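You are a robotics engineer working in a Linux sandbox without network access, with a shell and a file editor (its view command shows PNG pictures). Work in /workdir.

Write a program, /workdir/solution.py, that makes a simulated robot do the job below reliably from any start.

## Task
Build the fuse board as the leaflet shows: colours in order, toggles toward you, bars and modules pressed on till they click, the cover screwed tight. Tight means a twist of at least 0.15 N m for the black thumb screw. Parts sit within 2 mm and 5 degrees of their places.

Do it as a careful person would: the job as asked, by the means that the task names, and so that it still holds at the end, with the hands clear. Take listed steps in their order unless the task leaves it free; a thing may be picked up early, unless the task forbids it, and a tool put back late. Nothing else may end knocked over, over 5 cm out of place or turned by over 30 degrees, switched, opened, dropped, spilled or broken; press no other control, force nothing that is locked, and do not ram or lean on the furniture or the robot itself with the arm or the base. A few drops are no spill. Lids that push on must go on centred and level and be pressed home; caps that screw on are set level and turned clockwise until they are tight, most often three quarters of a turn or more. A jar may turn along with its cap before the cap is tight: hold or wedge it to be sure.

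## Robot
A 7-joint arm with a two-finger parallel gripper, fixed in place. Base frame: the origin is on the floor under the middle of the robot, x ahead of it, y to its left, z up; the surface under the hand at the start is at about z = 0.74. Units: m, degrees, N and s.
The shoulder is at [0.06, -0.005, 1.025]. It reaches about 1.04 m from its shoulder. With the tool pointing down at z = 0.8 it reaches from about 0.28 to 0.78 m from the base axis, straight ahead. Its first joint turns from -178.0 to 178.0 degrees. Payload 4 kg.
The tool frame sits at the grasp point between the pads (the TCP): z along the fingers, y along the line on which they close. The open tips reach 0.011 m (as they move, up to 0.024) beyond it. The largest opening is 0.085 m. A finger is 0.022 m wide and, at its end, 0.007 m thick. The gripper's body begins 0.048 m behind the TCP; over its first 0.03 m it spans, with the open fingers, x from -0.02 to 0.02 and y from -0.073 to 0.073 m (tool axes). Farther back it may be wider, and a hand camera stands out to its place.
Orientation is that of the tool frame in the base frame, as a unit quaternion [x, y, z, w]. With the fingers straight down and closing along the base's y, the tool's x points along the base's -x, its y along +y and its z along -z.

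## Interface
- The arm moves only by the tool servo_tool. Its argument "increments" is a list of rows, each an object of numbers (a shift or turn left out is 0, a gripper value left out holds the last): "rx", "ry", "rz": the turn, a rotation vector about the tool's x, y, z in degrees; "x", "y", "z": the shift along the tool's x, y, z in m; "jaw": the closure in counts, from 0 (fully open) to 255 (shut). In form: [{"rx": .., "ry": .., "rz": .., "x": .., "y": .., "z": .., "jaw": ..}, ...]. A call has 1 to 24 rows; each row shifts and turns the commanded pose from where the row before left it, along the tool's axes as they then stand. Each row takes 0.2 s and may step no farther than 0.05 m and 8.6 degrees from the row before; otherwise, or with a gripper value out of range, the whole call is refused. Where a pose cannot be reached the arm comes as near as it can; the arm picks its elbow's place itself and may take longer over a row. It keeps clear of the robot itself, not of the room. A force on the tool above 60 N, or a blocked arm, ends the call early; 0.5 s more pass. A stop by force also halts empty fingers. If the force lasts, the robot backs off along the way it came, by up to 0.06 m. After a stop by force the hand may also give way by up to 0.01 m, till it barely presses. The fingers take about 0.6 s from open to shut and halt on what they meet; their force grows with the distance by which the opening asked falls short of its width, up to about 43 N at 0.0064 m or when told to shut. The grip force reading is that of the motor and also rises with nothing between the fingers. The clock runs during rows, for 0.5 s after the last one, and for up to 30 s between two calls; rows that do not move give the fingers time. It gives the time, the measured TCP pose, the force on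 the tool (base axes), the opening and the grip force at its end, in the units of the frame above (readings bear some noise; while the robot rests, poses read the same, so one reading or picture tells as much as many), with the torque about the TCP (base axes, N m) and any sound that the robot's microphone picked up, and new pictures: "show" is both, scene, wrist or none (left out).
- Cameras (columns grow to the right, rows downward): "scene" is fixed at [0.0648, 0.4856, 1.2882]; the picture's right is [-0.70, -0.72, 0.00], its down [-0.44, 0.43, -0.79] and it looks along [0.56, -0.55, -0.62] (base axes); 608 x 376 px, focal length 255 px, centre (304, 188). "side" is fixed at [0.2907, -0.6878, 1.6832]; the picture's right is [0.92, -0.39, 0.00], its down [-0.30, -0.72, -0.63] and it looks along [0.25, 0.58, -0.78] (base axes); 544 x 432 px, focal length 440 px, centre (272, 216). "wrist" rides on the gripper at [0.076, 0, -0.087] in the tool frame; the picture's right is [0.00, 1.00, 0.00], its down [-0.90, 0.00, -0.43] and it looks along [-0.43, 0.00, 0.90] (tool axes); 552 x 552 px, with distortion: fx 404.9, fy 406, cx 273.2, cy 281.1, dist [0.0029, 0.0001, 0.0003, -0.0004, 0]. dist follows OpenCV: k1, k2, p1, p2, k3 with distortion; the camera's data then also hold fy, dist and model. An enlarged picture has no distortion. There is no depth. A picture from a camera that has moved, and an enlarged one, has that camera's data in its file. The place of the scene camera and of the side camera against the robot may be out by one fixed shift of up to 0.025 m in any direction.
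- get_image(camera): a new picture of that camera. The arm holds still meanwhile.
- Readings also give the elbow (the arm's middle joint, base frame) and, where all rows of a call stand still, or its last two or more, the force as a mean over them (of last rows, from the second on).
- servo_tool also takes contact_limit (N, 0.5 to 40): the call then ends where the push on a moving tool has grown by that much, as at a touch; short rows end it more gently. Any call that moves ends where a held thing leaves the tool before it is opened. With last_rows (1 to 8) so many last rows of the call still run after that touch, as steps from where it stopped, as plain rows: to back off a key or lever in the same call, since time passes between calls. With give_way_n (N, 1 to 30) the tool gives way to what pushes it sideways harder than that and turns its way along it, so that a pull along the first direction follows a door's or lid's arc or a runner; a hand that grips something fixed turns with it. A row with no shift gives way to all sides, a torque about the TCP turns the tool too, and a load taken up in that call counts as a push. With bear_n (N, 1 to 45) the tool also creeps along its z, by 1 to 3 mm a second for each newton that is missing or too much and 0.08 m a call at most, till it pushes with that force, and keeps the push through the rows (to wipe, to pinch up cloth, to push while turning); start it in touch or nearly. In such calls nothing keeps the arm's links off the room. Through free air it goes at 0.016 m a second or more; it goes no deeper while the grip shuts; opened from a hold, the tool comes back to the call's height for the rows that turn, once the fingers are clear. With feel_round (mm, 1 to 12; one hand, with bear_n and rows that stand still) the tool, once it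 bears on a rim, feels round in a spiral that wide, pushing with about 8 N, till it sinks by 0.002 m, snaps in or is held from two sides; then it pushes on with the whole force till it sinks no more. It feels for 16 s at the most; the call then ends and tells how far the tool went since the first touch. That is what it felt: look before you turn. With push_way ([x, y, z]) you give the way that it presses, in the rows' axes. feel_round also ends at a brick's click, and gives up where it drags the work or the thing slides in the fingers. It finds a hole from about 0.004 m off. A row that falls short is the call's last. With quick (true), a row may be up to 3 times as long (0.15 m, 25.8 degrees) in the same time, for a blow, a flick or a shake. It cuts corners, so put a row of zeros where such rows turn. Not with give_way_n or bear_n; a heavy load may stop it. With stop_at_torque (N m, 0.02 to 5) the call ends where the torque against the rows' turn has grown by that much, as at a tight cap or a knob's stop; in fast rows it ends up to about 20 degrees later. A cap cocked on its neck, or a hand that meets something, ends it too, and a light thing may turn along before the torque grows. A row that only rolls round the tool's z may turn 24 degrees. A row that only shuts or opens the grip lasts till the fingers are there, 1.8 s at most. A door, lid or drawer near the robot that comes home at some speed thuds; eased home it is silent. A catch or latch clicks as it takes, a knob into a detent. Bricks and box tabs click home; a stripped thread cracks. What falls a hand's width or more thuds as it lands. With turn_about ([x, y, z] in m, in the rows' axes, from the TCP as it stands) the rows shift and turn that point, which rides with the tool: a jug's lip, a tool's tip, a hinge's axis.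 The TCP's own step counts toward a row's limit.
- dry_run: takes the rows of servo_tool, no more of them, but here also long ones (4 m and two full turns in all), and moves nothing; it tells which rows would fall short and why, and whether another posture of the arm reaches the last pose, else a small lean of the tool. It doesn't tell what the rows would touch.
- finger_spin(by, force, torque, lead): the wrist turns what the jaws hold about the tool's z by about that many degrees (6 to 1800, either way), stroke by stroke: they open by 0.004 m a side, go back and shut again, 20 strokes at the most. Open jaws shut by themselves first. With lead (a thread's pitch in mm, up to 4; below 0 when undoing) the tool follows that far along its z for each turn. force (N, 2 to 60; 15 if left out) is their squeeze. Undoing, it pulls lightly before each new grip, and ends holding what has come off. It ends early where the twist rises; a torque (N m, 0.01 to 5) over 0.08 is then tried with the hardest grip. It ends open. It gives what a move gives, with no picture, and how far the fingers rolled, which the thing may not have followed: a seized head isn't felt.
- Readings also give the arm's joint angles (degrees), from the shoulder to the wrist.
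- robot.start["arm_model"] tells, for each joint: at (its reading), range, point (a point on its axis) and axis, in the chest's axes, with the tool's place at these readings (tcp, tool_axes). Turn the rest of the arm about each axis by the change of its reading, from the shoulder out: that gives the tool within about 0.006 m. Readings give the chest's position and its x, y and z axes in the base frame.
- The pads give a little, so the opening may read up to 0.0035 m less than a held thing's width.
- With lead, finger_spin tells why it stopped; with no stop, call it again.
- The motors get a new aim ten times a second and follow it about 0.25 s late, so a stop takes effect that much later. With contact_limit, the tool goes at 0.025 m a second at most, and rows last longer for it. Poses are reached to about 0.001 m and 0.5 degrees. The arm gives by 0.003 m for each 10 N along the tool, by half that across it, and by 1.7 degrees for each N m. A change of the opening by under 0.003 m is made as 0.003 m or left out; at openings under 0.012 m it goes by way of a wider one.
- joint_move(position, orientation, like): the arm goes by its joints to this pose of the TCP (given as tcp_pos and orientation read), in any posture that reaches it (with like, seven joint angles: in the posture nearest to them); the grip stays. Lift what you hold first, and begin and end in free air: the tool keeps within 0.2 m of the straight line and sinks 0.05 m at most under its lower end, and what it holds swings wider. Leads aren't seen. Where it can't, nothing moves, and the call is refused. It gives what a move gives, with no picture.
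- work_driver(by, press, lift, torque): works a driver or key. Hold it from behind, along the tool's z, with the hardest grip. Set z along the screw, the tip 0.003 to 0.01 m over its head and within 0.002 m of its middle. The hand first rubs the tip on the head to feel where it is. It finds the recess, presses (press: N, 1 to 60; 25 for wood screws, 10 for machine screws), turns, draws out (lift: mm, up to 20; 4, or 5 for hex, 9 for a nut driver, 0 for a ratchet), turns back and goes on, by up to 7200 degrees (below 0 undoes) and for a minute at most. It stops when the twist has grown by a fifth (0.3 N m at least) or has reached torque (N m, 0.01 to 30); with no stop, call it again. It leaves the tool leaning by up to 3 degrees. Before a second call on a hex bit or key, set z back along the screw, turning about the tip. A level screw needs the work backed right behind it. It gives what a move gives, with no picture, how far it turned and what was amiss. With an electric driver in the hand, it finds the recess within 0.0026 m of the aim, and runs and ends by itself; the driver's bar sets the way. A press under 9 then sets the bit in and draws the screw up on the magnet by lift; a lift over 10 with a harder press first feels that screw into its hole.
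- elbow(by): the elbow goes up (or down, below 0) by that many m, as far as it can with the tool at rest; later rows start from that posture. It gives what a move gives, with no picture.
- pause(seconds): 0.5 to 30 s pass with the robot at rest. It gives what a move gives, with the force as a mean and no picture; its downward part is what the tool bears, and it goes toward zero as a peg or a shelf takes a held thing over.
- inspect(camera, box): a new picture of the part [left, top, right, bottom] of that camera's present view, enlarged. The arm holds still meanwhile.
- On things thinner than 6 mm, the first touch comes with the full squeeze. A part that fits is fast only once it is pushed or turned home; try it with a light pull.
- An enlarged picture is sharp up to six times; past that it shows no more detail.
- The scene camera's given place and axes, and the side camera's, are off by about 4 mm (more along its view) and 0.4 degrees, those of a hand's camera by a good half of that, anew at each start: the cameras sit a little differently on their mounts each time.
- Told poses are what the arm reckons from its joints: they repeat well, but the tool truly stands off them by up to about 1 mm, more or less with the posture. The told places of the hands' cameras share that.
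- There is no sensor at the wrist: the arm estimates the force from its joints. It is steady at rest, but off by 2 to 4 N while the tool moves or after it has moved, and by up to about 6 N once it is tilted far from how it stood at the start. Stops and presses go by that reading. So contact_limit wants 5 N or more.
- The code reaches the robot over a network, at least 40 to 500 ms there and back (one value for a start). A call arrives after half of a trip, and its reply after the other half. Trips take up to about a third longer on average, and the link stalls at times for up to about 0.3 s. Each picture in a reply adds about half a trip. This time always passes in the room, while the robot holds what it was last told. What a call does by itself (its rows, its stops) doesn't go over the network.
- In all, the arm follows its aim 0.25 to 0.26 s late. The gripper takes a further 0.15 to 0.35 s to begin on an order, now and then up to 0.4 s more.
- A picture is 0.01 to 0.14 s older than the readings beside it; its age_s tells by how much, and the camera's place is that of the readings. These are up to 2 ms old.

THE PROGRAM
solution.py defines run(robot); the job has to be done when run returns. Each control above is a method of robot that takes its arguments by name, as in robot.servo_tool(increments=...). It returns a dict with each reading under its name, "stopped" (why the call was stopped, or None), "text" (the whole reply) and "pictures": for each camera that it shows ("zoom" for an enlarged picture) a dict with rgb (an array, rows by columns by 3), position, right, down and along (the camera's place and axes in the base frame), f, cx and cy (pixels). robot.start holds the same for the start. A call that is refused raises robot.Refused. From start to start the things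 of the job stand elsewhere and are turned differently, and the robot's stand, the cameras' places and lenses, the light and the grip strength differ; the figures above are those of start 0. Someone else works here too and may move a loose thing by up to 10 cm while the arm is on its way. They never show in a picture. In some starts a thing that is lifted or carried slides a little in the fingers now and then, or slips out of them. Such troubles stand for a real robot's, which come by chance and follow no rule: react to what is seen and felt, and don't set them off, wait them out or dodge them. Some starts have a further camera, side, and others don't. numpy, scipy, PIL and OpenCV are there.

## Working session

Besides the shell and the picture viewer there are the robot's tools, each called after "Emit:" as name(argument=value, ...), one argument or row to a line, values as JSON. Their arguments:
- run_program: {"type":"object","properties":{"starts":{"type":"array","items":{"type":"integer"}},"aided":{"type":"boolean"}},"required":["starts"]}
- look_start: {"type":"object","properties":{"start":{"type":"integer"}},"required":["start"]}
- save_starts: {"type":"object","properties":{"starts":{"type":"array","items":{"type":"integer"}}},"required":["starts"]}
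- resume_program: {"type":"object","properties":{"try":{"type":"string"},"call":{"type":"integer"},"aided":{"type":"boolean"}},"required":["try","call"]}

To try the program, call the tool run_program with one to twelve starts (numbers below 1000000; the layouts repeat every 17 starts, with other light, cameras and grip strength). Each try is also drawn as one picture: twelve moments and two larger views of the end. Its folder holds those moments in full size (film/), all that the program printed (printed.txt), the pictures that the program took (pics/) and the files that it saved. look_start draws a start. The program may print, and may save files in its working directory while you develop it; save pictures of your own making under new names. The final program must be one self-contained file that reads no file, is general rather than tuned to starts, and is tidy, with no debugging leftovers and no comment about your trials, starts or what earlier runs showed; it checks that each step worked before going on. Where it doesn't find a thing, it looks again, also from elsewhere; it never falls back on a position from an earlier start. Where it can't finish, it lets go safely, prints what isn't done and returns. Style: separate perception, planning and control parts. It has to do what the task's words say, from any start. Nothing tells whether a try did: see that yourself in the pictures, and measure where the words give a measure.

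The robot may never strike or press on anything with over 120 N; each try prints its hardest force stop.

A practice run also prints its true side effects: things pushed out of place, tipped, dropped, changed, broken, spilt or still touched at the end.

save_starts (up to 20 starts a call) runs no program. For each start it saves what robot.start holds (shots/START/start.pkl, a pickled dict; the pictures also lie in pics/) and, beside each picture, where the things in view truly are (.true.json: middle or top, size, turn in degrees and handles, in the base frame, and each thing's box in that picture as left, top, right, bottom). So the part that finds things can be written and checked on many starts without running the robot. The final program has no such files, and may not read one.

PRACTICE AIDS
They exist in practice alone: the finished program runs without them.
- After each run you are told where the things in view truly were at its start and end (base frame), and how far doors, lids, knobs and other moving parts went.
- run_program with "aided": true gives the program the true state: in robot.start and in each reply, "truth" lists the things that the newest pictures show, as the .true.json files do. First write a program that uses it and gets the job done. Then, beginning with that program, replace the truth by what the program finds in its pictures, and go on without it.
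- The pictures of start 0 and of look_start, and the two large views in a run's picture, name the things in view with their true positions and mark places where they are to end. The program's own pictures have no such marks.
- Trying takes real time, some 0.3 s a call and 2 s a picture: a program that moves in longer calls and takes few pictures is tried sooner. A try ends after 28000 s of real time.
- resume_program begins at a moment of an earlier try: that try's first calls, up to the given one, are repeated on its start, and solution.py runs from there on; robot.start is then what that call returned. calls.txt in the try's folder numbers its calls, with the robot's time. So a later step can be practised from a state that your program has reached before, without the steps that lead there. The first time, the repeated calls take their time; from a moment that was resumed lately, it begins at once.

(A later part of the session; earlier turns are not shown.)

```bash
cd /workdir && cut -c1-330 runs/013_start25/log.txt | sed -n '14,50p' ; echo ......; grep -n -A14 'line_up' runs/013_start25/log.txt | tail -n +18 | cut -c1-200 | grep -v -e refine -e '^--' | sed -e 's/M \[[^]]*\]//' | head -90
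```

```text
 hold 63 [-0.1  0.1  0.2 -0.  -0.   0. ] sup0.74 agr0.70 spread[0.33, 0.21, 0.37]
   #64 130s servo24  [589.2  35.9 826.7] e1.7/0.3  F [-0.5, -1.2, -0.6] M [0.18, 0.0, 0.12] w14.1 q[ 14  44  16  86 -14  53  97]  
   #65 131s servo1  [589.3  35.8 823.1] e0.9/0.2  F [-0.8, -0.8, -0.2] M [-0.06, -0.07, 0.03] w14.1 q[ 14  44  16  86 -14  52  97]  
 hold 66 [-0.1  0.1  0.1  0.1 -0.1 -0. ] sup0.70 agr0.66 spread[0.33, 0.21, 0.36]
 line_up [-0.5 -0.3 -0.1 -0.1  0.   0. ] lean0
   #67 132s servo2  [589.5  35.8 819.2] e1.0/0.5 rel[-0.5 -0.2 15.2] F [-0.5, -0.3, -0.2] M [-0.02, -0.12, 0.17] w14.1 q[ 13  44  16  86 -14  52  97]  
   #68 133s servo1 {'contact_limit': 8.0} [589.6  36.  814.9] e1.3/0.5 rel[-0.7 -0.1 10.9] F [-0.6, 0.1, -1.3] M [-0.08, -0.11, 0.08] w14.1   
   #69 134s servo1 {'contact_limit': 8.0} [589.5  35.8 812.6] e1.3/0.1 rel[-0.5 -0.2  8.6] F [-0.9, 0.2, -1.4] M [-0.09, -0.02, 0.08] w14.1   
   #70 136s servo7 {'contact_limit': 7} [588.8  35.2 804.9] e5.3/0.1 rel[ 0.1 -0.9  0.9] F [-0.9, -0.6, 0.5] M [0.03, -0.05, 0.01] w14.1  stopped in row 7: the force on the tool changed by as much a {'stopped in row 7': "the force on the tool changed by as much as was asked; the commanded pose now lies on the row's line, as far 
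   #71 138s servo8 {'bear_n': 12} [589.   35.4 804.6] e0.4/0.2 rel[-0.1 -0.7  0.6] F [-4.5, -0.5, 12.3] M [-0.1, 0.12, 0.04] w14.1   
time: 138.1
tcp_pos: [0.589, 0.0354, 0.8046]
orientation: [0.707, 0.708, 0.0, 0.001]
wrist_force: [-4.5, -0.5, 12.3]
mean force: [-3.73, -0.46, 10.45]
moment: [-0.1, 0.12, 0.04]
gripper_width: 0.0141
grip_force: 30.4
joint angles: [12.9, 45.1, 15.5, 87.6, -14.4, 49.1, 97.7]
elbow: [0.353, 0.061, 1.3198]
joints allow a turn about the tool's z of: [310.0, -130.0]
chest position: [-0.0004, 0.0, 1.025]
chest axes: [[1.0, 0.0, 0.0003], [0.0, 1.0, 0.0], [-0.0003, 0.0, 1.0]]
   #72 140s servo8 {'bear_n': 22} [589.   35.  803.6] e1.1/0.2 rel[ 0.3 -0.7 -0.4] F [-7.7, -1.0, 19.8] M [-0.12, 0.26, 0.06] w14.1   {'heard': 'snap'}
time: 140.2
tcp_pos: [0.589, 0.035, 0.8036]
orientation: [0.707, 0.707, 0.001, 0.001]
wrist_force: [-7.7, -1.0, 19.8]
mean force: [-7.43, -0.9, 20.04]
moment: [-0.12, 0.26, 0.06]
gripper_width: 0.0141
grip_force: 30.6
joint angles: [12.8, 45.2, 15.3, 87.8, -14.4, 48.8, 97.8]
elbow: [0.353, 0.061, 1.3198]
joints allow a turn about the tool's z of: [310.0, -130.0]
chest position: [-0.0006, 0.0, 1.025]
chest axes: [[1.0, 0.0, 0.0006], [0.0, 1.0, 0.0], [-0.0006, 0.0, 1.0]]
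......
115-   #97 186s servo2  [492.   68.8 913.6] e1.2/0.5 rel[-0.9 -0.2 77.1] F [1.1, -1.8, -0.9]  w35.7 q[ 36  19  32 115 -16  35   6]  
116-   #98 187s servo1 {'contact_limit': 8.0} [492.3  69.1 909.9] e1.0/0.5 rel[-1.2  0.1 73.4] F [1.0, -1.9, -1.1]  w35.7   
117-   #99 188s servo1 {'contact_limit': 8.0} [491.9  69.1 907.1] e1.6/0.4 rel[-1.2 -0.3 70.6] F [0.6, -2.8, -1.7]  w35.7   
118-   #100 193s servo24 {'contact_limit': 7} [492.2  69.  859.7] e2.0/0.4 rel[-1.   0.1 23.2] F [-0.9, -2.1, -2.8]  w35.7   
119-   #101 197s servo15 {'contact_limit': 7} [491.8  68.6 841.3] e9.4/0.4 rel[-0.6 -0.3  4.8] F [0.0, -1.9, -3.1]  w35.7  stopped in row 13: the force on the tool changed by as muc
120-   #102 199s servo8 {'bear_n': 12} [491.7  68.7 838.9] e2.4/0.2 rel[-0.7 -0.4  2.4] F [-5.1, -4.0, 9.7]  w35.7   
121-   #103 201s servo8 {'bear_n': 22} [491.6  68.7 835.8] e3.1/0.1 rel[-0.6 -0.5 -0.7] F [-8.6, -4.4, 21.0]  w35.7   {'heard': 'snap'}
122-   #104 203s servo8 {'bear_n': 32} [491.5  68.7 835.6] e0.2/0.3 rel[-0.6 -0.6 -0.9] F [-11.0, -4.7, 29.5]  w35.7   
123-   #105 205s servo8 {'bear_n': 42} [491.5  68.7 835.4] e0.2/0.5 rel[-0.6 -0.6 -1.1] F [-15.2, -4.6, 39.9]  w35.7   
124-   #106 207s servo6 {'bear_n': 2} [492.4  68.6 836. ] e1.0/0.8 rel[-0.5  0.3 -0.5] F [-2.5, -3.6, -0.2]  w35.7   
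125-   #107 209s servo1  [492.4  68.6 836.2] e0.2/0.0 rel[-0.5  0.3 -0.3] F [-0.2, -1.5, -0.6]  w51.9 q[ 27  28  22 121 -25  19  14]  
126-   #108 210s servo4  [484.   68.7 869.3] e0.9/0.0 rel[-0.7 -8.1 32.8] F [0.5, -1.5, -0.4]  w51.9 q[ 32  23  27 121 -21  25  10]  
127-== teal leakage module -54 call 108 t 210.2 cpu 5 pics 12
128-   #109 215s servo20  [706.7 256.1 879.2] e2.0/0.4  F [-0.2, -0.6, 1.3]  w84.9 q[  8  57   4  55 -42  68  29]  
145: line_up [ 0.   0.  -0.2  0.  -0.  -0. ] lean15
146-   #128 249s servo2  [519.1  24.8 913. ] e1.0/0.1 rel[-1.   0.4 77.7] F [-1.8, -0.1, -1.8]  w44.7 q[ 18  32  39  97 -38  66 -55]  
147-   #129 250s servo1 {'contact_limit': 8.0} [519.2  24.8 909.3] e0.6/0.1 rel[-1.   0.5 74. ] F [-1.7, -0.3, -1.1]  w44.7   
148-   #130 251s servo1 {'contact_limit': 8.0} [519.   23.6 906.7] e0.7/0.3 rel[ 0.2  0.3 71.4] F [-1.2, -0.9, -1.9]  w44.7   
149-   #131 256s servo24 {'contact_limit': 7} [519.4  24.3 859. ] e1.5/0.2 rel[-0.4  0.8 23.7] F [-0.8, -1.4, -1.9]  w44.7   
150-   #132 259s servo15 {'contact_limit': 7} [518.3  24.6 840. ] e9.5/0.2 rel[-0.7 -0.2  4.7] F [-0.7, -3.2, -0.1]  w44.7  stopped in row 13: the force on the tool changed by as mu
151-   #133 261s servo8 {'bear_n': 12} [518.3  24.3 837.9] e2.1/0.2 rel[-0.4 -0.2  2.6] F [-3.5, -3.6, 8.8]  w44.7   
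152-   #134 264s servo8 {'bear_n': 22} [518.5  24.3 834.6] e3.3/0.1 rel[-0.4 -0.  -0.7] F [-6.5, -2.3, 19.1]  w44.7   {'heard': 'snap'}
153-   #135 266s servo8 {'bear_n': 32} [518.4  24.3 834.4] e0.2/0.3 rel[-0.4 -0.1 -0.9] F [-9.9, -2.8, 32.4]  w44.7   
154-   #136 268s servo8 {'bear_n': 42} [518.4  24.3 834.3] e0.1/0.3 rel[-0.4 -0.1 -1. ] F [-12.0, -2.8, 41.0]  w44.7   
155-   #137 270s servo6 {'bear_n': 2} [518.3  24.5 834.4] e0.2/0.2 rel[-0.6 -0.2 -0.9] F [-1.7, -1.9, -0.5]  w44.7   
156-   #138 271s servo1  [519.5  25.4 834.6] e1.5/0.5 rel[-1.5  1.  -0.7] F [0.2, -0.5, 0.2]  w61.2 q[ 15  39  34 102 -44  56 -47]  
157-   #139 272s servo4  [518.8  15.6 868.3] e0.8/0.5 rel[ 8.3  0.2 33. ] F [-1.6, -1.4, -0.5]  w61.2 q[ 15  36  35 100 -41  60 -50]  
158-== black breaker -27 call 139 t 272.1 cpu 7 pics 18
159-   #140 276s servo19  [613.  346.5 900.5] e1.4/0.4  F [-0.8, -1.3, 1.0]  w85.2 q[ 34  56  26  48 -36  84 -72]  
177: line_up [-0.3 -0.1 -0.2  0.  -0.   0. ] lean0
178-   #160 313s servo2  [518.7   1.8 908.8] e0.6/0.5 rel[ 0.3  0.2 77.8] F [0.0, -0.6, -2.1]  w44.7 q[ 32  34  49  98 -28  61 -64]  
179-   #161 314s servo1 {'contact_limit': 8.0} [518.4   1.9 905.5] e0.2/0.5 rel[ 0.2 -0.1 74.5] F [0.8, -0.8, -2.2]  w44.7   
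180-   #162 315s servo1 {'contact_limit': 8.0} [518.2   2.2 901.7] e0.4/0.1 rel[-0.1 -0.3 70.7] F [0.7, -0.9, -3.2]  w44.7   
181-   #163 320s servo24 {'contact_limit': 7} [518.7   1.9 856.4] e1.4/0.1 rel[ 0.3  0.3 25.4] F [-1.0, -1.7, -1.4]  w44.7   
182-   #164 323s servo15 {'contact_limit': 7} [519.3   1.7 835.6] e9.8/0.4 rel[0.6 0.9 4.6] F [-1.7, 0.2, -0.2]  w44.7  stopped in row 13: the force on the tool changed by as mu
183-   #165 326s servo8 {'bear_n': 12} [519.2   1.7 835.1] e0.5/0.3 rel[0.6 0.8 4.1] F [-2.6, 0.3, 10.0]  w44.7   
184-   #166 328s servo8 {'bear_n': 22} [518.4   1.7 830.4] e4.8/0.2 rel[ 0.6  0.  -0.6] F [-6.9, -1.4, 21.4]  w44.7   {'heard': 'snap'}
185-   #167 330s servo8 {'bear_n': 32} [518.5   1.6 830.3] e0.2/0.1 rel[ 0.7  0.1 -0.7] F [-9.3, -1.8, 29.6]  w44.7   
186-   #168 332s servo8 {'bear_n': 42} [518.5   1.5 830.2] e0.1/0.2 rel[ 0.8  0.1 -0.8] F [-11.8, -1.4, 40.7]  w44.7   
187-   #169 334s servo6 {'bear_n': 2} [518.4   1.8 830.4] e0.4/0.2 rel[ 0.5  0.  -0.6] F [-1.3, -0.9, 0.6]  w44.7   
188-   #170 335s servo1  [518.4   1.8 830.4] e0.0/0.0 rel[ 0.5  0.  -0.6] F [-1.0, -1.2, -0.5]  w61.2 q[ 28  40  42 103 -35  50 -58]  
189-   #171 337s servo4  [517.9   1.8 864.6] e0.8/0.0 rel[ 0.4 -0.5 33.6] F [-1.4, -1.0, -1.1]  w61.2 q[ 29  37  45 101 -32  54 -61]  
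190-== yellow breaker -9 call 171 t 336.8 cpu 9 pics 24
191-   #172 341s servo16  [619.8 208.8 899.5] e1.9/0.4  F [-0.9, -0.5, -0.3]  w85.2 q[ 27  54  32  55 -37  88 -67]  
207: line_up [-0.1 -0.1 -0.2  0.  -0.  -0. ] lean0
208-   #190 374s servo2  [519.4 -17.7 911.2] e1.7/0.5 rel[ 0.2  0.8 79.4] F [-0.3, -1.0, -0.4]  w44.7 q[ 30  35  50  97 -29  62 -61]  
209-   #191 375s servo1 {'contact_limit': 8.0} [519.4 -17.6 908.8] e1.9/0.6 rel[ 0.1  0.8 77. ] F [0.2, -1.7, -0.3]  w44.7   
210-   #192 376s servo2 {'contact_limit': 8.0} [519.3 -17.3 903.5] e2.1/0.2 rel[-0.2  0.7 71.7] F [1.1, -0.7, -0.5]  w44.7   
211-   #193 382s servo24 {'contact_limit': 7} [519.2 -18.  855.3] e2.0/0.2 rel[ 0.6  0.7 23.5] F [1.4, -1.8, -0.9]  w44.7   
212-   #194 385s servo14 {'contact_limit': 7} [519.1 -17.8 837.1] e11.4/0.4 rel[0.4 0.6 5.3] F [0.0, -1.1, 0.0]  w44.7  stopped in row 13: the force on the tool changed by as much 
213-   #195 387s servo8 {'bear_n': 12} [519.4 -18.2 835.2] e2.0/0.3 rel[0.8 0.9 3.4] F [-0.6, -1.6, 10.3]  w44.7   
214-   #196 389s servo8 {'bear_n': 22} [518.9 -18.  831.5] e3.7/0.3 rel[ 0.6  0.4 -0.3] F [-5.9, -0.9, 19.2]  w44.7   {'heard': 'snap'}
215-   #197 391s servo8 {'bear_n': 32} [518.9 -18.1 831.4] e0.1/0.2 rel[ 0.7  0.4 -0.4] F [-7.9, -0.4, 31.3]  w44.7   
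216-   #198 393s servo8 {'bear_n': 42} [518.9 -18.1 831.1] e0.3/0.2 rel[ 0.7  0.4 -0.7] F [-10.8, -0.1, 40.8]  w44.7   
217-   #199 395s servo6 {'bear_n': 2} [518.8 -17.5 831.3] e0.6/0.5 rel[ 0.1  0.3 -0.5] F [-1.5, -1.3, 1.9]  w44.7   
218-   #200 397s servo1  [518.8 -17.5 831.3] e0.0/0.0 rel[ 0.1  0.3 -0.5] F [0.0, -1.2, -1.1]  w61.2 q[ 26  41  44 102 -36  52 -56]  
219-   #201 398s servo4  [518.9 -17.6 865.3] e1.0/0.5 rel[ 0.2  0.3 33.5] F [-2.1, -1.5, -0.9]  w61.2 q[ 27  38  46 100 -32  56 -59]  
220-== blue breaker 9 call 201 t 397.9 cpu 11 pics 30
221-   #202 402s servo18  [620.  253.9 899.1] e3.0/0.7  F [-0.9, -1.0, 0.7]  w85.2 q[ 30  54  32  54 -38  86 -68]  
238: line_up [-0.2 -0.2 -0.1  0.  -0.  -0. ] lean0
239-   #221 437s servo2  [518.3 -34.8 910.4] e0.6/0.3 rel[ 0.2 -0.3 78.5] F [0.2, 0.7, -1.1]  w45.3 q[ 28  36  52  97 -31  64 -56]  
240-   #222 438s servo1 {'contact_limit': 8.0} [518.1 -34.4 906.2] e0.6/0.3 rel[-0.2 -0.5 74.3] F [-0.1, 0.3, -0.8]  w45.3   
241-   #223 439s servo1 {'contact_limit': 8.0} [518.7 -34.6 903.4] e0.2/0.5 rel[-0.   0.1 71.5] F [-0.6, 0.1, -0.6]  w45.3   
242-   #224 444s servo24 {'contact_limit': 7} [518.9 -34.6 855.2] e0.3/0.4 rel[ 0.1  0.4 23.3] F [0.6, -3.4, -0.5]  w45.3   
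243-   #225 447s servo14 {'contact_limit': 7} [518.8 -35.1 837.1] e9.9/0.1 rel[0.6 0.3 5.2] F [0.6, -2.0, 0.7]  w45.3  stopped in row 12: the force on the tool changed by as much  
244-   #226 449s servo8 {'bear_n': 12} [518.8 -34.7 835.3] e1.8/0.1 rel[0.2 0.3 3.4] F [-0.9, -2.8, 11.0]  w45.3   
245-   #227 451s servo8 {'bear_n': 22} [518.6 -34.9 831.3] e4.0/0.1 rel[ 0.4  0.1 -0.6] F [-4.0, -2.5, 20.7]  w45.3   {'heard': 'snap'}
246-   #228 453s servo8 {'bear_n': 32} [518.7 -35.1 831.2] e0.2/0.1 rel[ 0.6  0.2 -0.7] F [-5.3, -2.3, 28.5]  w45.3   
247-   #229 456s servo8 {'bear_n': 42} [518.7 -35.2 831.1] e0.1/0.2 rel[ 0.7  0.2 -0.8] F [-8.9, -1.5, 40.6]  w45.3   
248-   #230 457s servo6 {'bear_n': 2} [518.6 -34.6 831.3] e0.6/0.4 rel[ 0.1  0.1 -0.6] F [1.8, -3.8, -0.3]  w45.3   
249-   #231 459s servo1  [518.2 -33.7 830.5] e1.3/0.2 rel[-0.8 -0.3 -1.4] F [-0.3, -0.6, 0.6]  w61.2 q[ 26  42  48 102 -38  53 -51]  
250-   #232 460s servo4  [518.  -33.9 865.8] e1.0/0.2 rel[-0.6 -0.5 33.9] F [0.0, -0.7, -0.4]  w61.2 q[ 27  39  50 100 -35  58 -53]  
251-END calls 232 t 459.9 cpu 12 pics 36 MB 188
```

```bash
cd /workdir; ls; wc -l src/*.py dev/*.py; cat mk.sh
```

```text
__pycache__
dev
mk.sh
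pics
runs
shots
solution.py
src
start0
v
   293 src/a_geometry.py
   207 src/b_parts.py
   116 src/c_arm.py
   452 src/d_vision.py
   270 src/e_scene.py
   381 src/f_plan.py
   151 src/g_control.py
   207 src/h_job.py
    60 dev/base.py
    53 dev/base2.py
    28 dev/e1.py
    41 dev/e2.py
    74 dev/hooks.py
    20 dev/lib.py
    24 dev/m_case.py
    17 dev/m_fing.py
    17 dev/m_fing2.py
     8 dev/m_leaf.py
    21 dev/m_mod.py
    24 dev/m_rect.py
    44 dev/m_rest.py
    74 dev/m_rest2.py
    25 dev/m_rest3.py
    38 dev/m_tray.py
    88 dev/mfit.py
    13 dev/mont.py
    10 dev/t2.py
    26 dev/t_plan.py
    27 dev/t_survey.py
    40 dev/tri.py
     4 dev/x1.py
  2853 total
#!/bin/bash
# dev build: mk.sh [extra files]; final build: mk.sh final
cd /workdir
if [ "$1" = final ]; then cat src/*.py > solution.py; else cat src/*.py dev/hooks.py "$@" > solution.py; fi
python -m pyflakes solution.py 2>/dev/null | grep -v -e redefinition -e "imported but unused" | head; python -m py_compile solution.py
```

```bash
cd /workdir; cat src/a_geometry.py src/b_parts.py
```

```text
import functools
import itertools
import math

import cv2
import numpy as np
from scipy import ndimage
from scipy.spatial import ConvexHull
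from scipy.spatial.transform import Rotation

MM = 0.001
X, Y, Z = np.eye(3)
TABLE_Z = 0.74


# ======================================================================================
# Geometry: poses are 4 x 4 matrices, shapes are unions of convex solids
# ======================================================================================

def pose(position=(0, 0, 0), rotation=None):
    out = np.eye(4)
    out[:3, 3] = position
    if rotation is not None:
        out[:3, :3] = rotation
    return out


def turn(axis, degrees):
    return Rotation.from_rotvec(np.asarray(axis, float) * math.radians(degrees)).as_matrix()


def turned(axis, degrees):
    return pose(rotation=turn(axis, degrees))


def shift_mm(x=0.0, y=0.0, z=0.0):
    return pose((x * MM, y * MM, z * MM))


def raised(frame, height):
    return pose((0, 0, height)) @ frame


def inverse(frame):
    return pose(-frame[:3, :3].T @ frame[:3, 3], frame[:3, :3].T)


def carry(frame, points):
    return np.asarray(points) @ frame[:3, :3].T + frame[:3, 3]


def rotvec(rotation):
    return Rotation.from_matrix(rotation).as_rotvec()


def twist(frame):
    """Shift and rotation vector of a pose, as six numbers."""
    return np.r_[frame[:3, 3], rotvec(frame[:3, :3])]


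def untwist(six):
    return pose(six[:3], Rotation.from_rotvec(six[3:]).as_matrix())


def gap(a, b, point=(0, 0, 0)):
    """How far two poses of one body are apart: metres at a point of the body, and degrees."""
    return (float(np.linalg.norm(carry(a, point) - carry(b, point))),
            math.degrees(np.linalg.norm(rotvec(a[:3, :3].T @ b[:3, :3]))))


def unit(vector):
    return vector / np.maximum(np.linalg.norm(vector, axis=-1, keepdims=True), 1e-12)


def heading(vector):
    return math.degrees(math.atan2(vector[1], vector[0]))


def angle_between(a, b):
    return math.degrees(math.acos(np.clip(unit(a) @ unit(b), -1, 1)))


def wrap(degrees):
    return (degrees + 180) % 360 - 180


class Solid:
    """A convex body of one colour, from its corners in mm. Paint is a solid too thin to touch."""

    def __init__(self, corners_mm, colour, paint=False):
        self.corners = np.array(corners_mm, float) * MM
        self.colour, self.paint = colour, paint
        hull = ConvexHull(self.corners)
        keys = np.round(hull.equations * (1e4, 1e4, 1e4, 1e6)) + 0.0
        _, first, face = np.unique(keys, axis=0, return_index=True, return_inverse=True)
        face = face.ravel()
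        self.planes = hull.equations[first]
        self.triangles = [(corner, face[k]) for k, corner in enumerate(hull.simplices)]
        self.edges = [(*np.delete(hull.simplices[k], j), face[k], face[other])
                      for k in range(len(face)) for j, other in enumerate(hull.neighbors[k])
                      if face[k] < face[other]]
        self.low, self.high = self.corners.min(0), self.corners.max(0)

    def holds(self, points):
        return (points @ self.planes[:, :3].T + self.planes[:, 3]).max(-1) < 0


def block(x, y, z, colour, bevel=0.0):
    """A box over the ranges x, y and z; a single number means that far to either side of zero."""
    ranges = np.array([(-r, r) if np.isscalar(r) else r for r in (x, y, z)], float)
    middle, half = ranges.mean(1), abs(ranges[:, 1] - ranges[:, 0]) / 2
    signs = np.array(list(itertools.product((-1, 1), repeat=3)))
    insets = (1 - np.eye(3)) * bevel if bevel else np.zeros((1, 3))
    return Solid([middle + sign * (half - inset) for sign in signs for inset in insets], colour)


def patch(x, y, z, colour):
    """Paint over the ranges x and y, on a level face at height z."""
    solid = block(x, y, (z - 0.05, z + 0.05), colour)
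    solid.paint = True
    return solid


def prism(outline, axis, ends, colour):
    """An outline in the two other coordinates, drawn out along axis 0, 1 or 2."""
    return Solid([np.insert(np.array(p, float), axis, end) for p in outline for end in ends], colour)


def lathe(centre, axis, profile, colour, sides=16, paint=False):
    """A body of revolution from (radius, place along the axis) pairs."""
    ring = [(math.cos(a), math.sin(a)) for a in np.arange(sides) * 2 * math.pi / sides]
    return Solid([np.insert(np.add(centre, np.multiply(radius, spoke)), axis, place)
                  for radius, place in profile for spoke in ring], colour, paint)


def disc(centre, axis, place, radius, colour):
    return lathe(centre, axis, [(radius, place - 0.05), (radius, place + 0.05)], colour, paint=True)


class Shape:
    """A rigid thing: its solids, the boxes that bound them, and points on its edges and faces."""

    def __init__(self, solids, spacing=2 * MM):
        self.solids, self.spacing = solids, spacing
        self.bodies = [s for s in solids if not s.paint]
        self.corners = np.vstack([s.corners for s in self.bodies])
        self.middle = (self.corners.min(0) + self.corners.max(0)) / 2
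        self.hull = self.corners[ConvexHull(self.corners).vertices]
        self.radius = np.linalg.norm(self.corners - self.middle, axis=1).max()
        self.boxes = Boxes(np.array([(s.low + s.high) / 2 for s in self.bodies]),
                           np.tile(np.eye(3), (len(self.bodies), 1, 1)),
                           np.array([(s.high - s.low) / 2 for s in self.bodies]))
        low, high = self.corners.min(0), self.corners.max(0)
        self.outline = Boxes(self.middle[None], np.eye(3)[None], (high - low)[None] / 2)
        filling = np.random.default_rng(0).uniform(low, high, (1000, 3))
        self.filling = filling[self.holds(filling)]
        self._sample_edges()

    def holds(self, points):
        inside = np.zeros(points.shape[:-1], bool)
        for solid in self.bodies:
            near = ((points > solid.low) & (points < solid.high)).all(-1)
            inside[near] |= solid.holds(points[near])
        return inside

    def _sample_edges(self):
        """Keeps the edges that show on the union: not buried ones, nor seams in a flat face."""
        rows = []
        for index, solid in enumerate(self.solids):
            for i, j, f, g in solid.edges:
                a, b = solid.corners[i], solid.corners[j]
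                length = np.linalg.norm(b - a)
                if length < 0.7 * MM:
                    continue
                count = max(1, round(length / (self.spacing / 2 if solid.paint else self.spacing)))
                for t in (np.arange(count) + 0.5) / count:
                    rows.append((*(a + t * (b - a)), *((b - a) / length), *solid.planes[f, :3],
                                 *solid.planes[g, :3], index, i, j, t))
        rows = np.array(rows)
        points, along, first = rows[:, :3], rows[:, 3:6], rows[:, 6:9]
        angles = (np.arange(16) + 0.5) * math.pi / 8
        ring = (np.cos(angles)[:, None] * first[:, None]
                + np.sin(angles)[:, None] * np.cross(along, first)[:, None])
        buried = self.holds(points[:, None] + 0.2 * MM * ring).sum(1)
        paint = np.array([s.paint for s in self.solids])[rows[:, 12].astype(int)]
        rows = rows[np.where(paint, ~self.holds(points) & (buried < 14), (buried != 8) & (buried < 14))]
        self.edge_points, self.edge_along = rows[:, :3], rows[:, 3:6]
        self.edge_normals = rows[:, 6:12].reshape(-1, 2, 3)
        self.edge_owner = rows[:, 12].astype(int)
        self.edge_source = rows[:, 13:]
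        self.edge_sharp = (self.edge_normals[:, 0] * self.edge_normals[:, 1]).sum(1) < 0.75

    def hides(self, eye, points):
        """Which points this shape hides from the eye (all in the shape's frame)."""
        hidden = np.zeros(len(points), bool)
        rays = points - eye
        reach = 1 - 0.3 * MM / np.linalg.norm(rays, axis=1)
        for solid, crossed in zip(self.bodies, self.boxes.crossed(eye, rays, reach).T):
            if crossed.any():
                hidden[crossed] |= ray_hits(solid.planes, eye, rays[crossed], reach[crossed])
        return hidden


def ray_hits(planes, eye, rays, reach):
    """Whether rays from the eye pass through a convex body before the fraction `reach` of them."""
    rate = rays @ planes[:, :3].T
    rate = np.where(abs(rate) < 1e-12, 1e-12, rate)
    cut = -(planes[:, :3] @ eye + planes[:, 3] + 0.02 * MM) / rate
    enter = np.where(rate < 0, cut, 0).max(1)
    leave = np.where(rate > 0, cut, np.inf).min(1)
    return (enter < leave) & (enter < reach)


class Boxes:
    """A set of oriented boxes: centres, axes (as columns) and half sizes."""

    def __init__(self, centres, axes, halves):
        self.centres, self.axes, self.halves = centres, axes, halves

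    def __len__(self):
        return len(self.centres)

    def __getitem__(self, chosen):
        return Boxes(self.centres[chosen], self.axes[chosen], self.halves[chosen])

    def __add__(self, other):
        return Boxes(*(np.concatenate([getattr(self, field), getattr(other, field)])
                       for field in ("centres", "axes", "halves")))

    @staticmethod
    def none():
        return Boxes(np.zeros((0, 3)), np.zeros((0, 3, 3)), np.zeros((0, 3)))

    def at(self, frame):
        return Boxes(carry(frame, self.centres), frame[:3, :3] @ self.axes, self.halves)

    def grown(self, margin):
        return Boxes(self.centres, self.axes, self.halves + margin)

    def extents(self):
        return (abs(self.axes) @ self.halves[..., None])[..., 0]

    def lowest(self):
        return (self.centres - self.extents())[:, 2].min()

    def crossed(self, eye, rays, reach):
        """For each ray and box, whether the ray enters the box before the fraction `reach` of it."""
        start = np.einsum("bi,bij->bj", eye - self.centres, self.axes)
        rate = (rays @ self.axes.transpose(1, 0, 2).reshape(3, -1)).reshape(len(rays), len(self), 3)
        rate = np.where(abs(rate) < 1e-12, 1e-12, rate)
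        middle, span = -start / rate, self.halves / abs(rate)
        enter, leave = (middle - span).max(2), (middle + span).min(2)
        return (enter < leave) & (leave > 0) & (enter < reach[:, None])

    def clearance(self, frames, others, most=0.02):
        """For each frame, the least gap (up to `most`) between these boxes there and the others."""
        frames = np.asarray(frames).reshape(-1, 4, 4)
        least = np.full(len(frames), most)
        if not len(others) or not len(self) or not len(frames):
            return least
        centres = np.einsum("fij,bj->fbi", frames[:, :3, :3], self.centres) + frames[:, None, :3, 3]
        axes = frames[:, None, :3, :3] @ self.axes
        extents = (abs(axes) @ self.halves[..., None])[..., 0] + most
        spans = others.extents()
        close = ((others.centres + spans > (centres - extents).min((0, 1)))
                 & (others.centres - spans < (centres + extents).max((0, 1)))).all(1)
        others, spans = others[close], spans[close]
        near = np.ones((len(frames), len(self), len(others)), bool)
        for k in range(3):
            near &= abs(centres[..., k, None] - others.centres[:, k]) < extents[..., k, None] + spans[:, k]
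        f, b, o = np.nonzero(near)
        np.minimum.at(least, f, box_gaps(centres[f, b], axes[f, b], self.halves[b],
                                         others.centres[o], others.axes[o], others.halves[o]))
        return least


def box_gaps(centre_a, axes_a, half_a, centre_b, axes_b, half_b):
    """The widest gap between pairs of boxes along their separating axes; negative if they overlap."""
    rotation = axes_a.transpose(0, 2, 1) @ axes_b
    size = abs(rotation)
    offset = np.einsum("nij,ni->nj", axes_a, centre_b - centre_a)
    widest = np.maximum(
        (abs(offset) - half_a - np.einsum("nij,nj->ni", size, half_b)).max(1, initial=-1),
        (abs(np.einsum("nij,ni->nj", rotation, offset)) - half_b
         - np.einsum("nij,ni->nj", size, half_a)).max(1, initial=-1))
    for i, j in itertools.product(range(3), repeat=2):
        i1, i2, j1, j2 = (i + 1) % 3, (i + 2) % 3, (j + 1) % 3, (j + 2) % 3
        length = np.sqrt(np.maximum(1 - rotation[:, i, j] ** 2, 1e-9))
        apart = (abs(offset[:, i2] * rotation[:, i1, j] - offset[:, i1] * rotation[:, i2, j])
                 - half_a[:, i1] * size[:, i2, j] - half_a[:, i2] * size[:, i1, j]
                 - half_b[:, j1] * size[:, i, j2] - half_b[:, j2] * size[:, i, j1])
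        widest = np.maximum(widest, np.where(length > 0.02, apart / length, -1))
    return widest


# ======================================================================================
# The kit, in mm. Each part's z points up as it is fitted, and its y to the rear of the case
# ======================================================================================

SIDES = (-1, 1)
PITCH = 18
RAIL_Y = -22
FLOOR_Z = 23.5
WALL_Z = 54
NOTCH_X = (-90, -30, 30, 90)
POST_X = 123


def frustum(levels, colour, x=0.0, y=0.0):
    """Rectangles about one upright axis, given as (half length, half width, height)."""
    return Solid([(x + i * a, y + j * b, z) for a, b, z in levels for i in SIDES for j in SIDES], colour)


def fence(x, y, half_x, half_y, thick, z, colour):
    return ([block((x - half_x, x + half_x), (y + s * (half_y - thick), y + s * half_y), z, colour) for s in SIDES]
            + [block((x + s * (half_x - thick), x + s * half_x), (y - half_y + thick, y + half_y - thick), z, colour)
               for s in SIDES])


def case_shape():
    solids = [block(146, 96, (0, 20), "wood", bevel=1.5), block(137, 84, (20, FLOOR_Z), "white"),
              block(137, (-84, -81), (FLOOR_Z, WALL_Z), "white"), block(134, (81, 84), (FLOOR_Z, 32), "white"),
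              block(108, (RAIL_Y - 13.5, RAIL_Y + 13.5), (FLOOR_Z, 24.5), "steel")]
    stops = [-134] + [x + s * 11 for x in NOTCH_X for s in SIDES] + [134]
    solids += [block(stops[k:k + 2], (81, 84), (32, WALL_Z), "white") for k in range(0, 10, 2)]
    for s, label in zip(SIDES, ("blue", "green")):
        solids += [block((s * 134, s * 137), (-81, 84), (FLOOR_Z, WALL_Z), "white"),
                   block((s * 12, s * 100), (42, 56), (FLOOR_Z, 33), "white"),
                   disc((s * 24, 49), 2, 33, 3.05, "black"), disc((s * 88, 49), 2, 33, 3.05, "black"),
                   patch((s * 50.5, s * 61.5), (27.5, 38.5), FLOOR_Z, label),
                   block(108, (RAIL_Y + s * 12.7, RAIL_Y + s * 17.5), (29.5, 30.5), "steel"),
                   prism([(s * 108.4, FLOOR_Z), (s * 114.2, FLOOR_Z), (s * 114.2, 43.5), (s * 112.3, 45.5),
                          (s * 110.3, 45.5), (s * 108.4, 43.5)], 1, (RAIL_Y - 22, RAIL_Y + 22), "black"),
                   lathe((s * POST_X, RAIL_Y), 2, [(6.5, FLOOR_Z), (6.5, 88)], "white", sides=20),
                   disc((s * POST_X, RAIL_Y), 2, 88, 4.15, "brass"),
                   disc((s * POST_X, RAIL_Y), 2, 88.05, 2.75, "black")]
    return Shape(solids, 3 * MM)


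def cover_shape():
    top = (34, 36.6)
    solids = fence(0, 0, 137, 84, 3, (0, 34), "white")
    solids += [block(137, (-84, RAIL_Y - 23.3), top, "white"), block(137, (RAIL_Y + 23.3, 84), top, "white"),
               frustum([(45, 7, 36.6), (45, 7, 52.6), (43, 5, 54.6)], "grey", y=25)]
    for s in SIDES:
        solids += [block((s * 108.8, s * 137), (RAIL_Y - 23.3, RAIL_Y + 23.3), top, "white"),
                   disc((s * POST_X, RAIL_Y), 2, 36.6, 3.1, "black")]
    return Shape(solids, 3 * MM)


def housing(half_width, half_length, colour):
    """What breakers and blanks share: two feet astride the rail, the shoulders and the nose."""
    foot, middle = (half_length - 17.9) / 2, (half_length + 17.9) / 2
    nose = [(s * y, z) for s in SIDES for y, z in ((22.5, 42), (22.5, 68), (20.6, 70))]
    return [block(half_width, half_length, (6, 42), colour), prism(nose, 0, (-half_width, half_width), colour)] + [
        frustum([(half_width - 1.2, foot - 1.8, 0), (half_width, foot, 2.7), (half_width, foot, 6)], colour, y=s * middle)
        for s in SIDES]


def module_shape(poles):
    half = poles * PITCH / 2 - 0.2
    solids = housing(half, 41, "white")
    solids += [prism([(-17, 70), (-3, 70), (-11, 78), (-15.5, 77)], 0, (2.2 - half, half - 2.2), "own"),
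               patch(half - 1, (12.5, 20), 70, "own")]
    for x in (np.arange(poles) - (poles - 1) / 2) * PITCH:
        solids += [patch((x - 4.5, x + 4.5), (-35.3, -30.7), 42, "black"), disc((x, 32.7), 2, 42.5, 3.1, "steel")]
    return Shape(solids)


def entry_shape():
    solids = [block(10.65, 1.85, (3.2, 25.7), "black")]
    for s in SIDES:
        solids += [prism([(s * 1.85, 25.7), (s * 7, 25.7), (s * 7, 0), (s * 3.6, 0), (s * 1.85, 3.1)], 0, (-15, 15), "black"),
                   disc((0, 13.7), 1, s * 7.2, 7.4, "black")]
    return Shape(solids, 1.2 * MM)


def bar_shape():
    solids = [block(42, 7, (0, 15), "own", bevel=1), block(38.5, 3.65, (14, 21.6), "brass")]
    solids += [lathe((s * 32, 0), 2, [(2.95, 0), (2.95, -6.2), (1.7, -8)], "own", sides=12) for s in SIDES]
    solids += [lathe((11 * k, 0), 2, [(2.5, 21.6), (2.5, 23.2)], "steel", sides=10) for k in range(-3, 4)]
    return Shape(solids)


def comb_shape():
    teeth = [frustum([(4, 1.7, 0), (4, 1.7, -5.8), (2.4, 0.5, -8.7)], "copper", x=k * PITCH) for k in range(-3, 4)]
    return Shape([block(62.8, 4.8, (0, 7), "red"), block(15, 4.8, (7, 20), "red")] + teeth)


def screw_shape():
    return Shape([lathe((0, 0), 2, [(12.5, 0), (12.5, 11.3), (11.2, 12.5)], "black", sides=24),
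                  lathe((0, 0), 2, [(2.45, 0), (2.45, -17)], "steel", sides=10)])


MODULE_NESTS = ([(47 * (k - 2.5), 0, 1) for k in range(6)]
                + [(92.5, 114, 1), (36.5, 114, 1), (-31.5, 114, 2), (-105.5, 114, 2)])
ENTRY_NESTS = (-96, -32, 32, 96)


def module_tray_shape():
    solids = [block(142, (-113, 161), (0, 9), "wood")]
    for x, y, poles in MODULE_NESTS:
        half, span = poles * PITCH / 2 + 0.7, (y - 17, y + 17)
        solids += [block((x + s * half, x + s * (half + 6)), span, (9, 26), "wood") for s in SIDES]
        solids.append(block((x - half, x + half), span, (9, 15), "wood"))
    solids += fence(-56, -86, 65, 9, 6, (9, 16), "wood")
    for x in (52.5, 112.5):
        solids += fence(x, -86, 9, 9, 6, (9, 22.5), "wood")
    return Shape(solids, 4 * MM)


def cover_tray_shape():
    solids = [block(142, (-67, 217), (0, 9), "wood")]
    for x in ENTRY_NESTS:
        solids += fence(x, 0, 20.8, 12.7, 5, (9, 13.5), "wood")
    for s in SIDES:
        solids += fence(s * 64, -47.8, 41.8, 9.7, 6, (9, 17.5), "wood")
    return Shape(solids, 4 * MM)


def leaflet_shape():
    slices = [(z, z * 0.33) for z in np.linspace(0, 295, 7)]
    return Shape([prism([(y0, z0), (200 - y0, z0), (y1, z1), (200 - y1, z1)], 0, (-212.5, 212.5), "white")
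                  for (z0, y0), (z1, y1) in zip(slices, slices[1:])], 6 * MM)


class Kind:
    """A sort of thing: its shape, the colour of its marked faces and the turns that leave it alike."""

    def __init__(self, name, shape, colour=None, symmetry=1):
        self.name, self.shape, self.colour = name, shape, colour
        self.symmetries = [turned(Z, 360 * k / symmetry) for k in range(symmetry)]
        self.round = symmetry > 2

    def nearest(self, frame, other):
        """Of the poses that look like `frame`, the one turned least from `other`."""
        return max((frame @ s for s in self.symmetries), key=lambda f: np.sum(f[:3, :3] * other[:3, :3]))

    def gap(self, a, b):
        distance = gap(a, b, self.shape.middle)[0]
        return distance, angle_between(a[:3, 2], b[:3, 2]) if self.round else gap(self.nearest(a, b), b)[1]


class Thing:
    """One thing on the table, with its last known pose."""

    def __init__(self, kind, frame=None):
        self.kind, self.shape, self.frame = kind, kind.shape, frame
        self.seated = None

    @property
    def middle(self):
        return carry(self.frame, self.shape.middle)

    @property
    def boxes(self):
        return self.shape.boxes.at(self.frame)


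CASE = Kind("case", case_shape())
COVER = Kind("cover", cover_shape())
MODULE_TRAY = Kind("module tray", module_tray_shape())
COVER_TRAY = Kind("cover tray", cover_tray_shape())
LEAFLET = Kind("leaflet", leaflet_shape())
ONE_POLE, TWO_POLE, BAR = module_shape(1), module_shape(2), bar_shape()
BARS = [Kind(colour + " bar", BAR, colour, symmetry=2) for colour in ("blue", "green")]
MODULES = [Kind("red isolator", TWO_POLE, "red"), Kind("teal leakage module", TWO_POLE, "teal")] + [
    Kind(colour + " breaker", ONE_POLE, colour) for colour in ("black", "yellow", "blue", "orange", "purple", "green")]
BLANK = Kind("blank", Shape(housing(8.8, 27, "grey")), symmetry=2)
ENTRY = Kind("cable entry", entry_shape(), symmetry=2)
COMB = Kind("comb", comb_shape(), symmetry=2)
SCREW = Kind("thumb screw", screw_shape(), symmetry=24)


class Seat:
    """Where a part belongs in the case, and how it goes in.

    `depth` is the way from where it first meets something to home, and `upright` how much it
    matters that the hand stands straight over it."""

    def __init__(self, case, kind, place_mm, depth_mm, upright):
        self.case, self.kind, self.place = case, kind, shift_mm(*place_mm)
        self.depth, self.upright = depth_mm * MM, upright

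    @property
    def frame(self):
        return self.case.frame @ self.place


def leaflet_steps(case):
    """The seats, in the leaflet's order."""
    seats = [Seat(case, kind, (x, 49, 33), 8, 0.5) for kind, x in zip(BARS, (-56, 56))]
    seats += [Seat(case, ENTRY, (x, 82.5, 28.8), 25.2, 4) for x in NOTCH_X]
    left = -108
    for kind in MODULES + [BLANK] * 2:
        width = PITCH * (2 if kind.shape is TWO_POLE else 1)
        seats.append(Seat(case, kind, (left + width / 2, RAIL_Y, 24.5), 70, 3))
        left += width
    seats += [Seat(case, COMB, (9, RAIL_Y - 33, 66.5), 8.7, 0.5), Seat(case, COVER, (0, 0, WALL_Z), 48, 0.5)]
    return seats + [Seat(case, SCREW, (s * POST_X, RAIL_Y, WALL_Z + 36.6), 17, 6) for s in SIDES]
```

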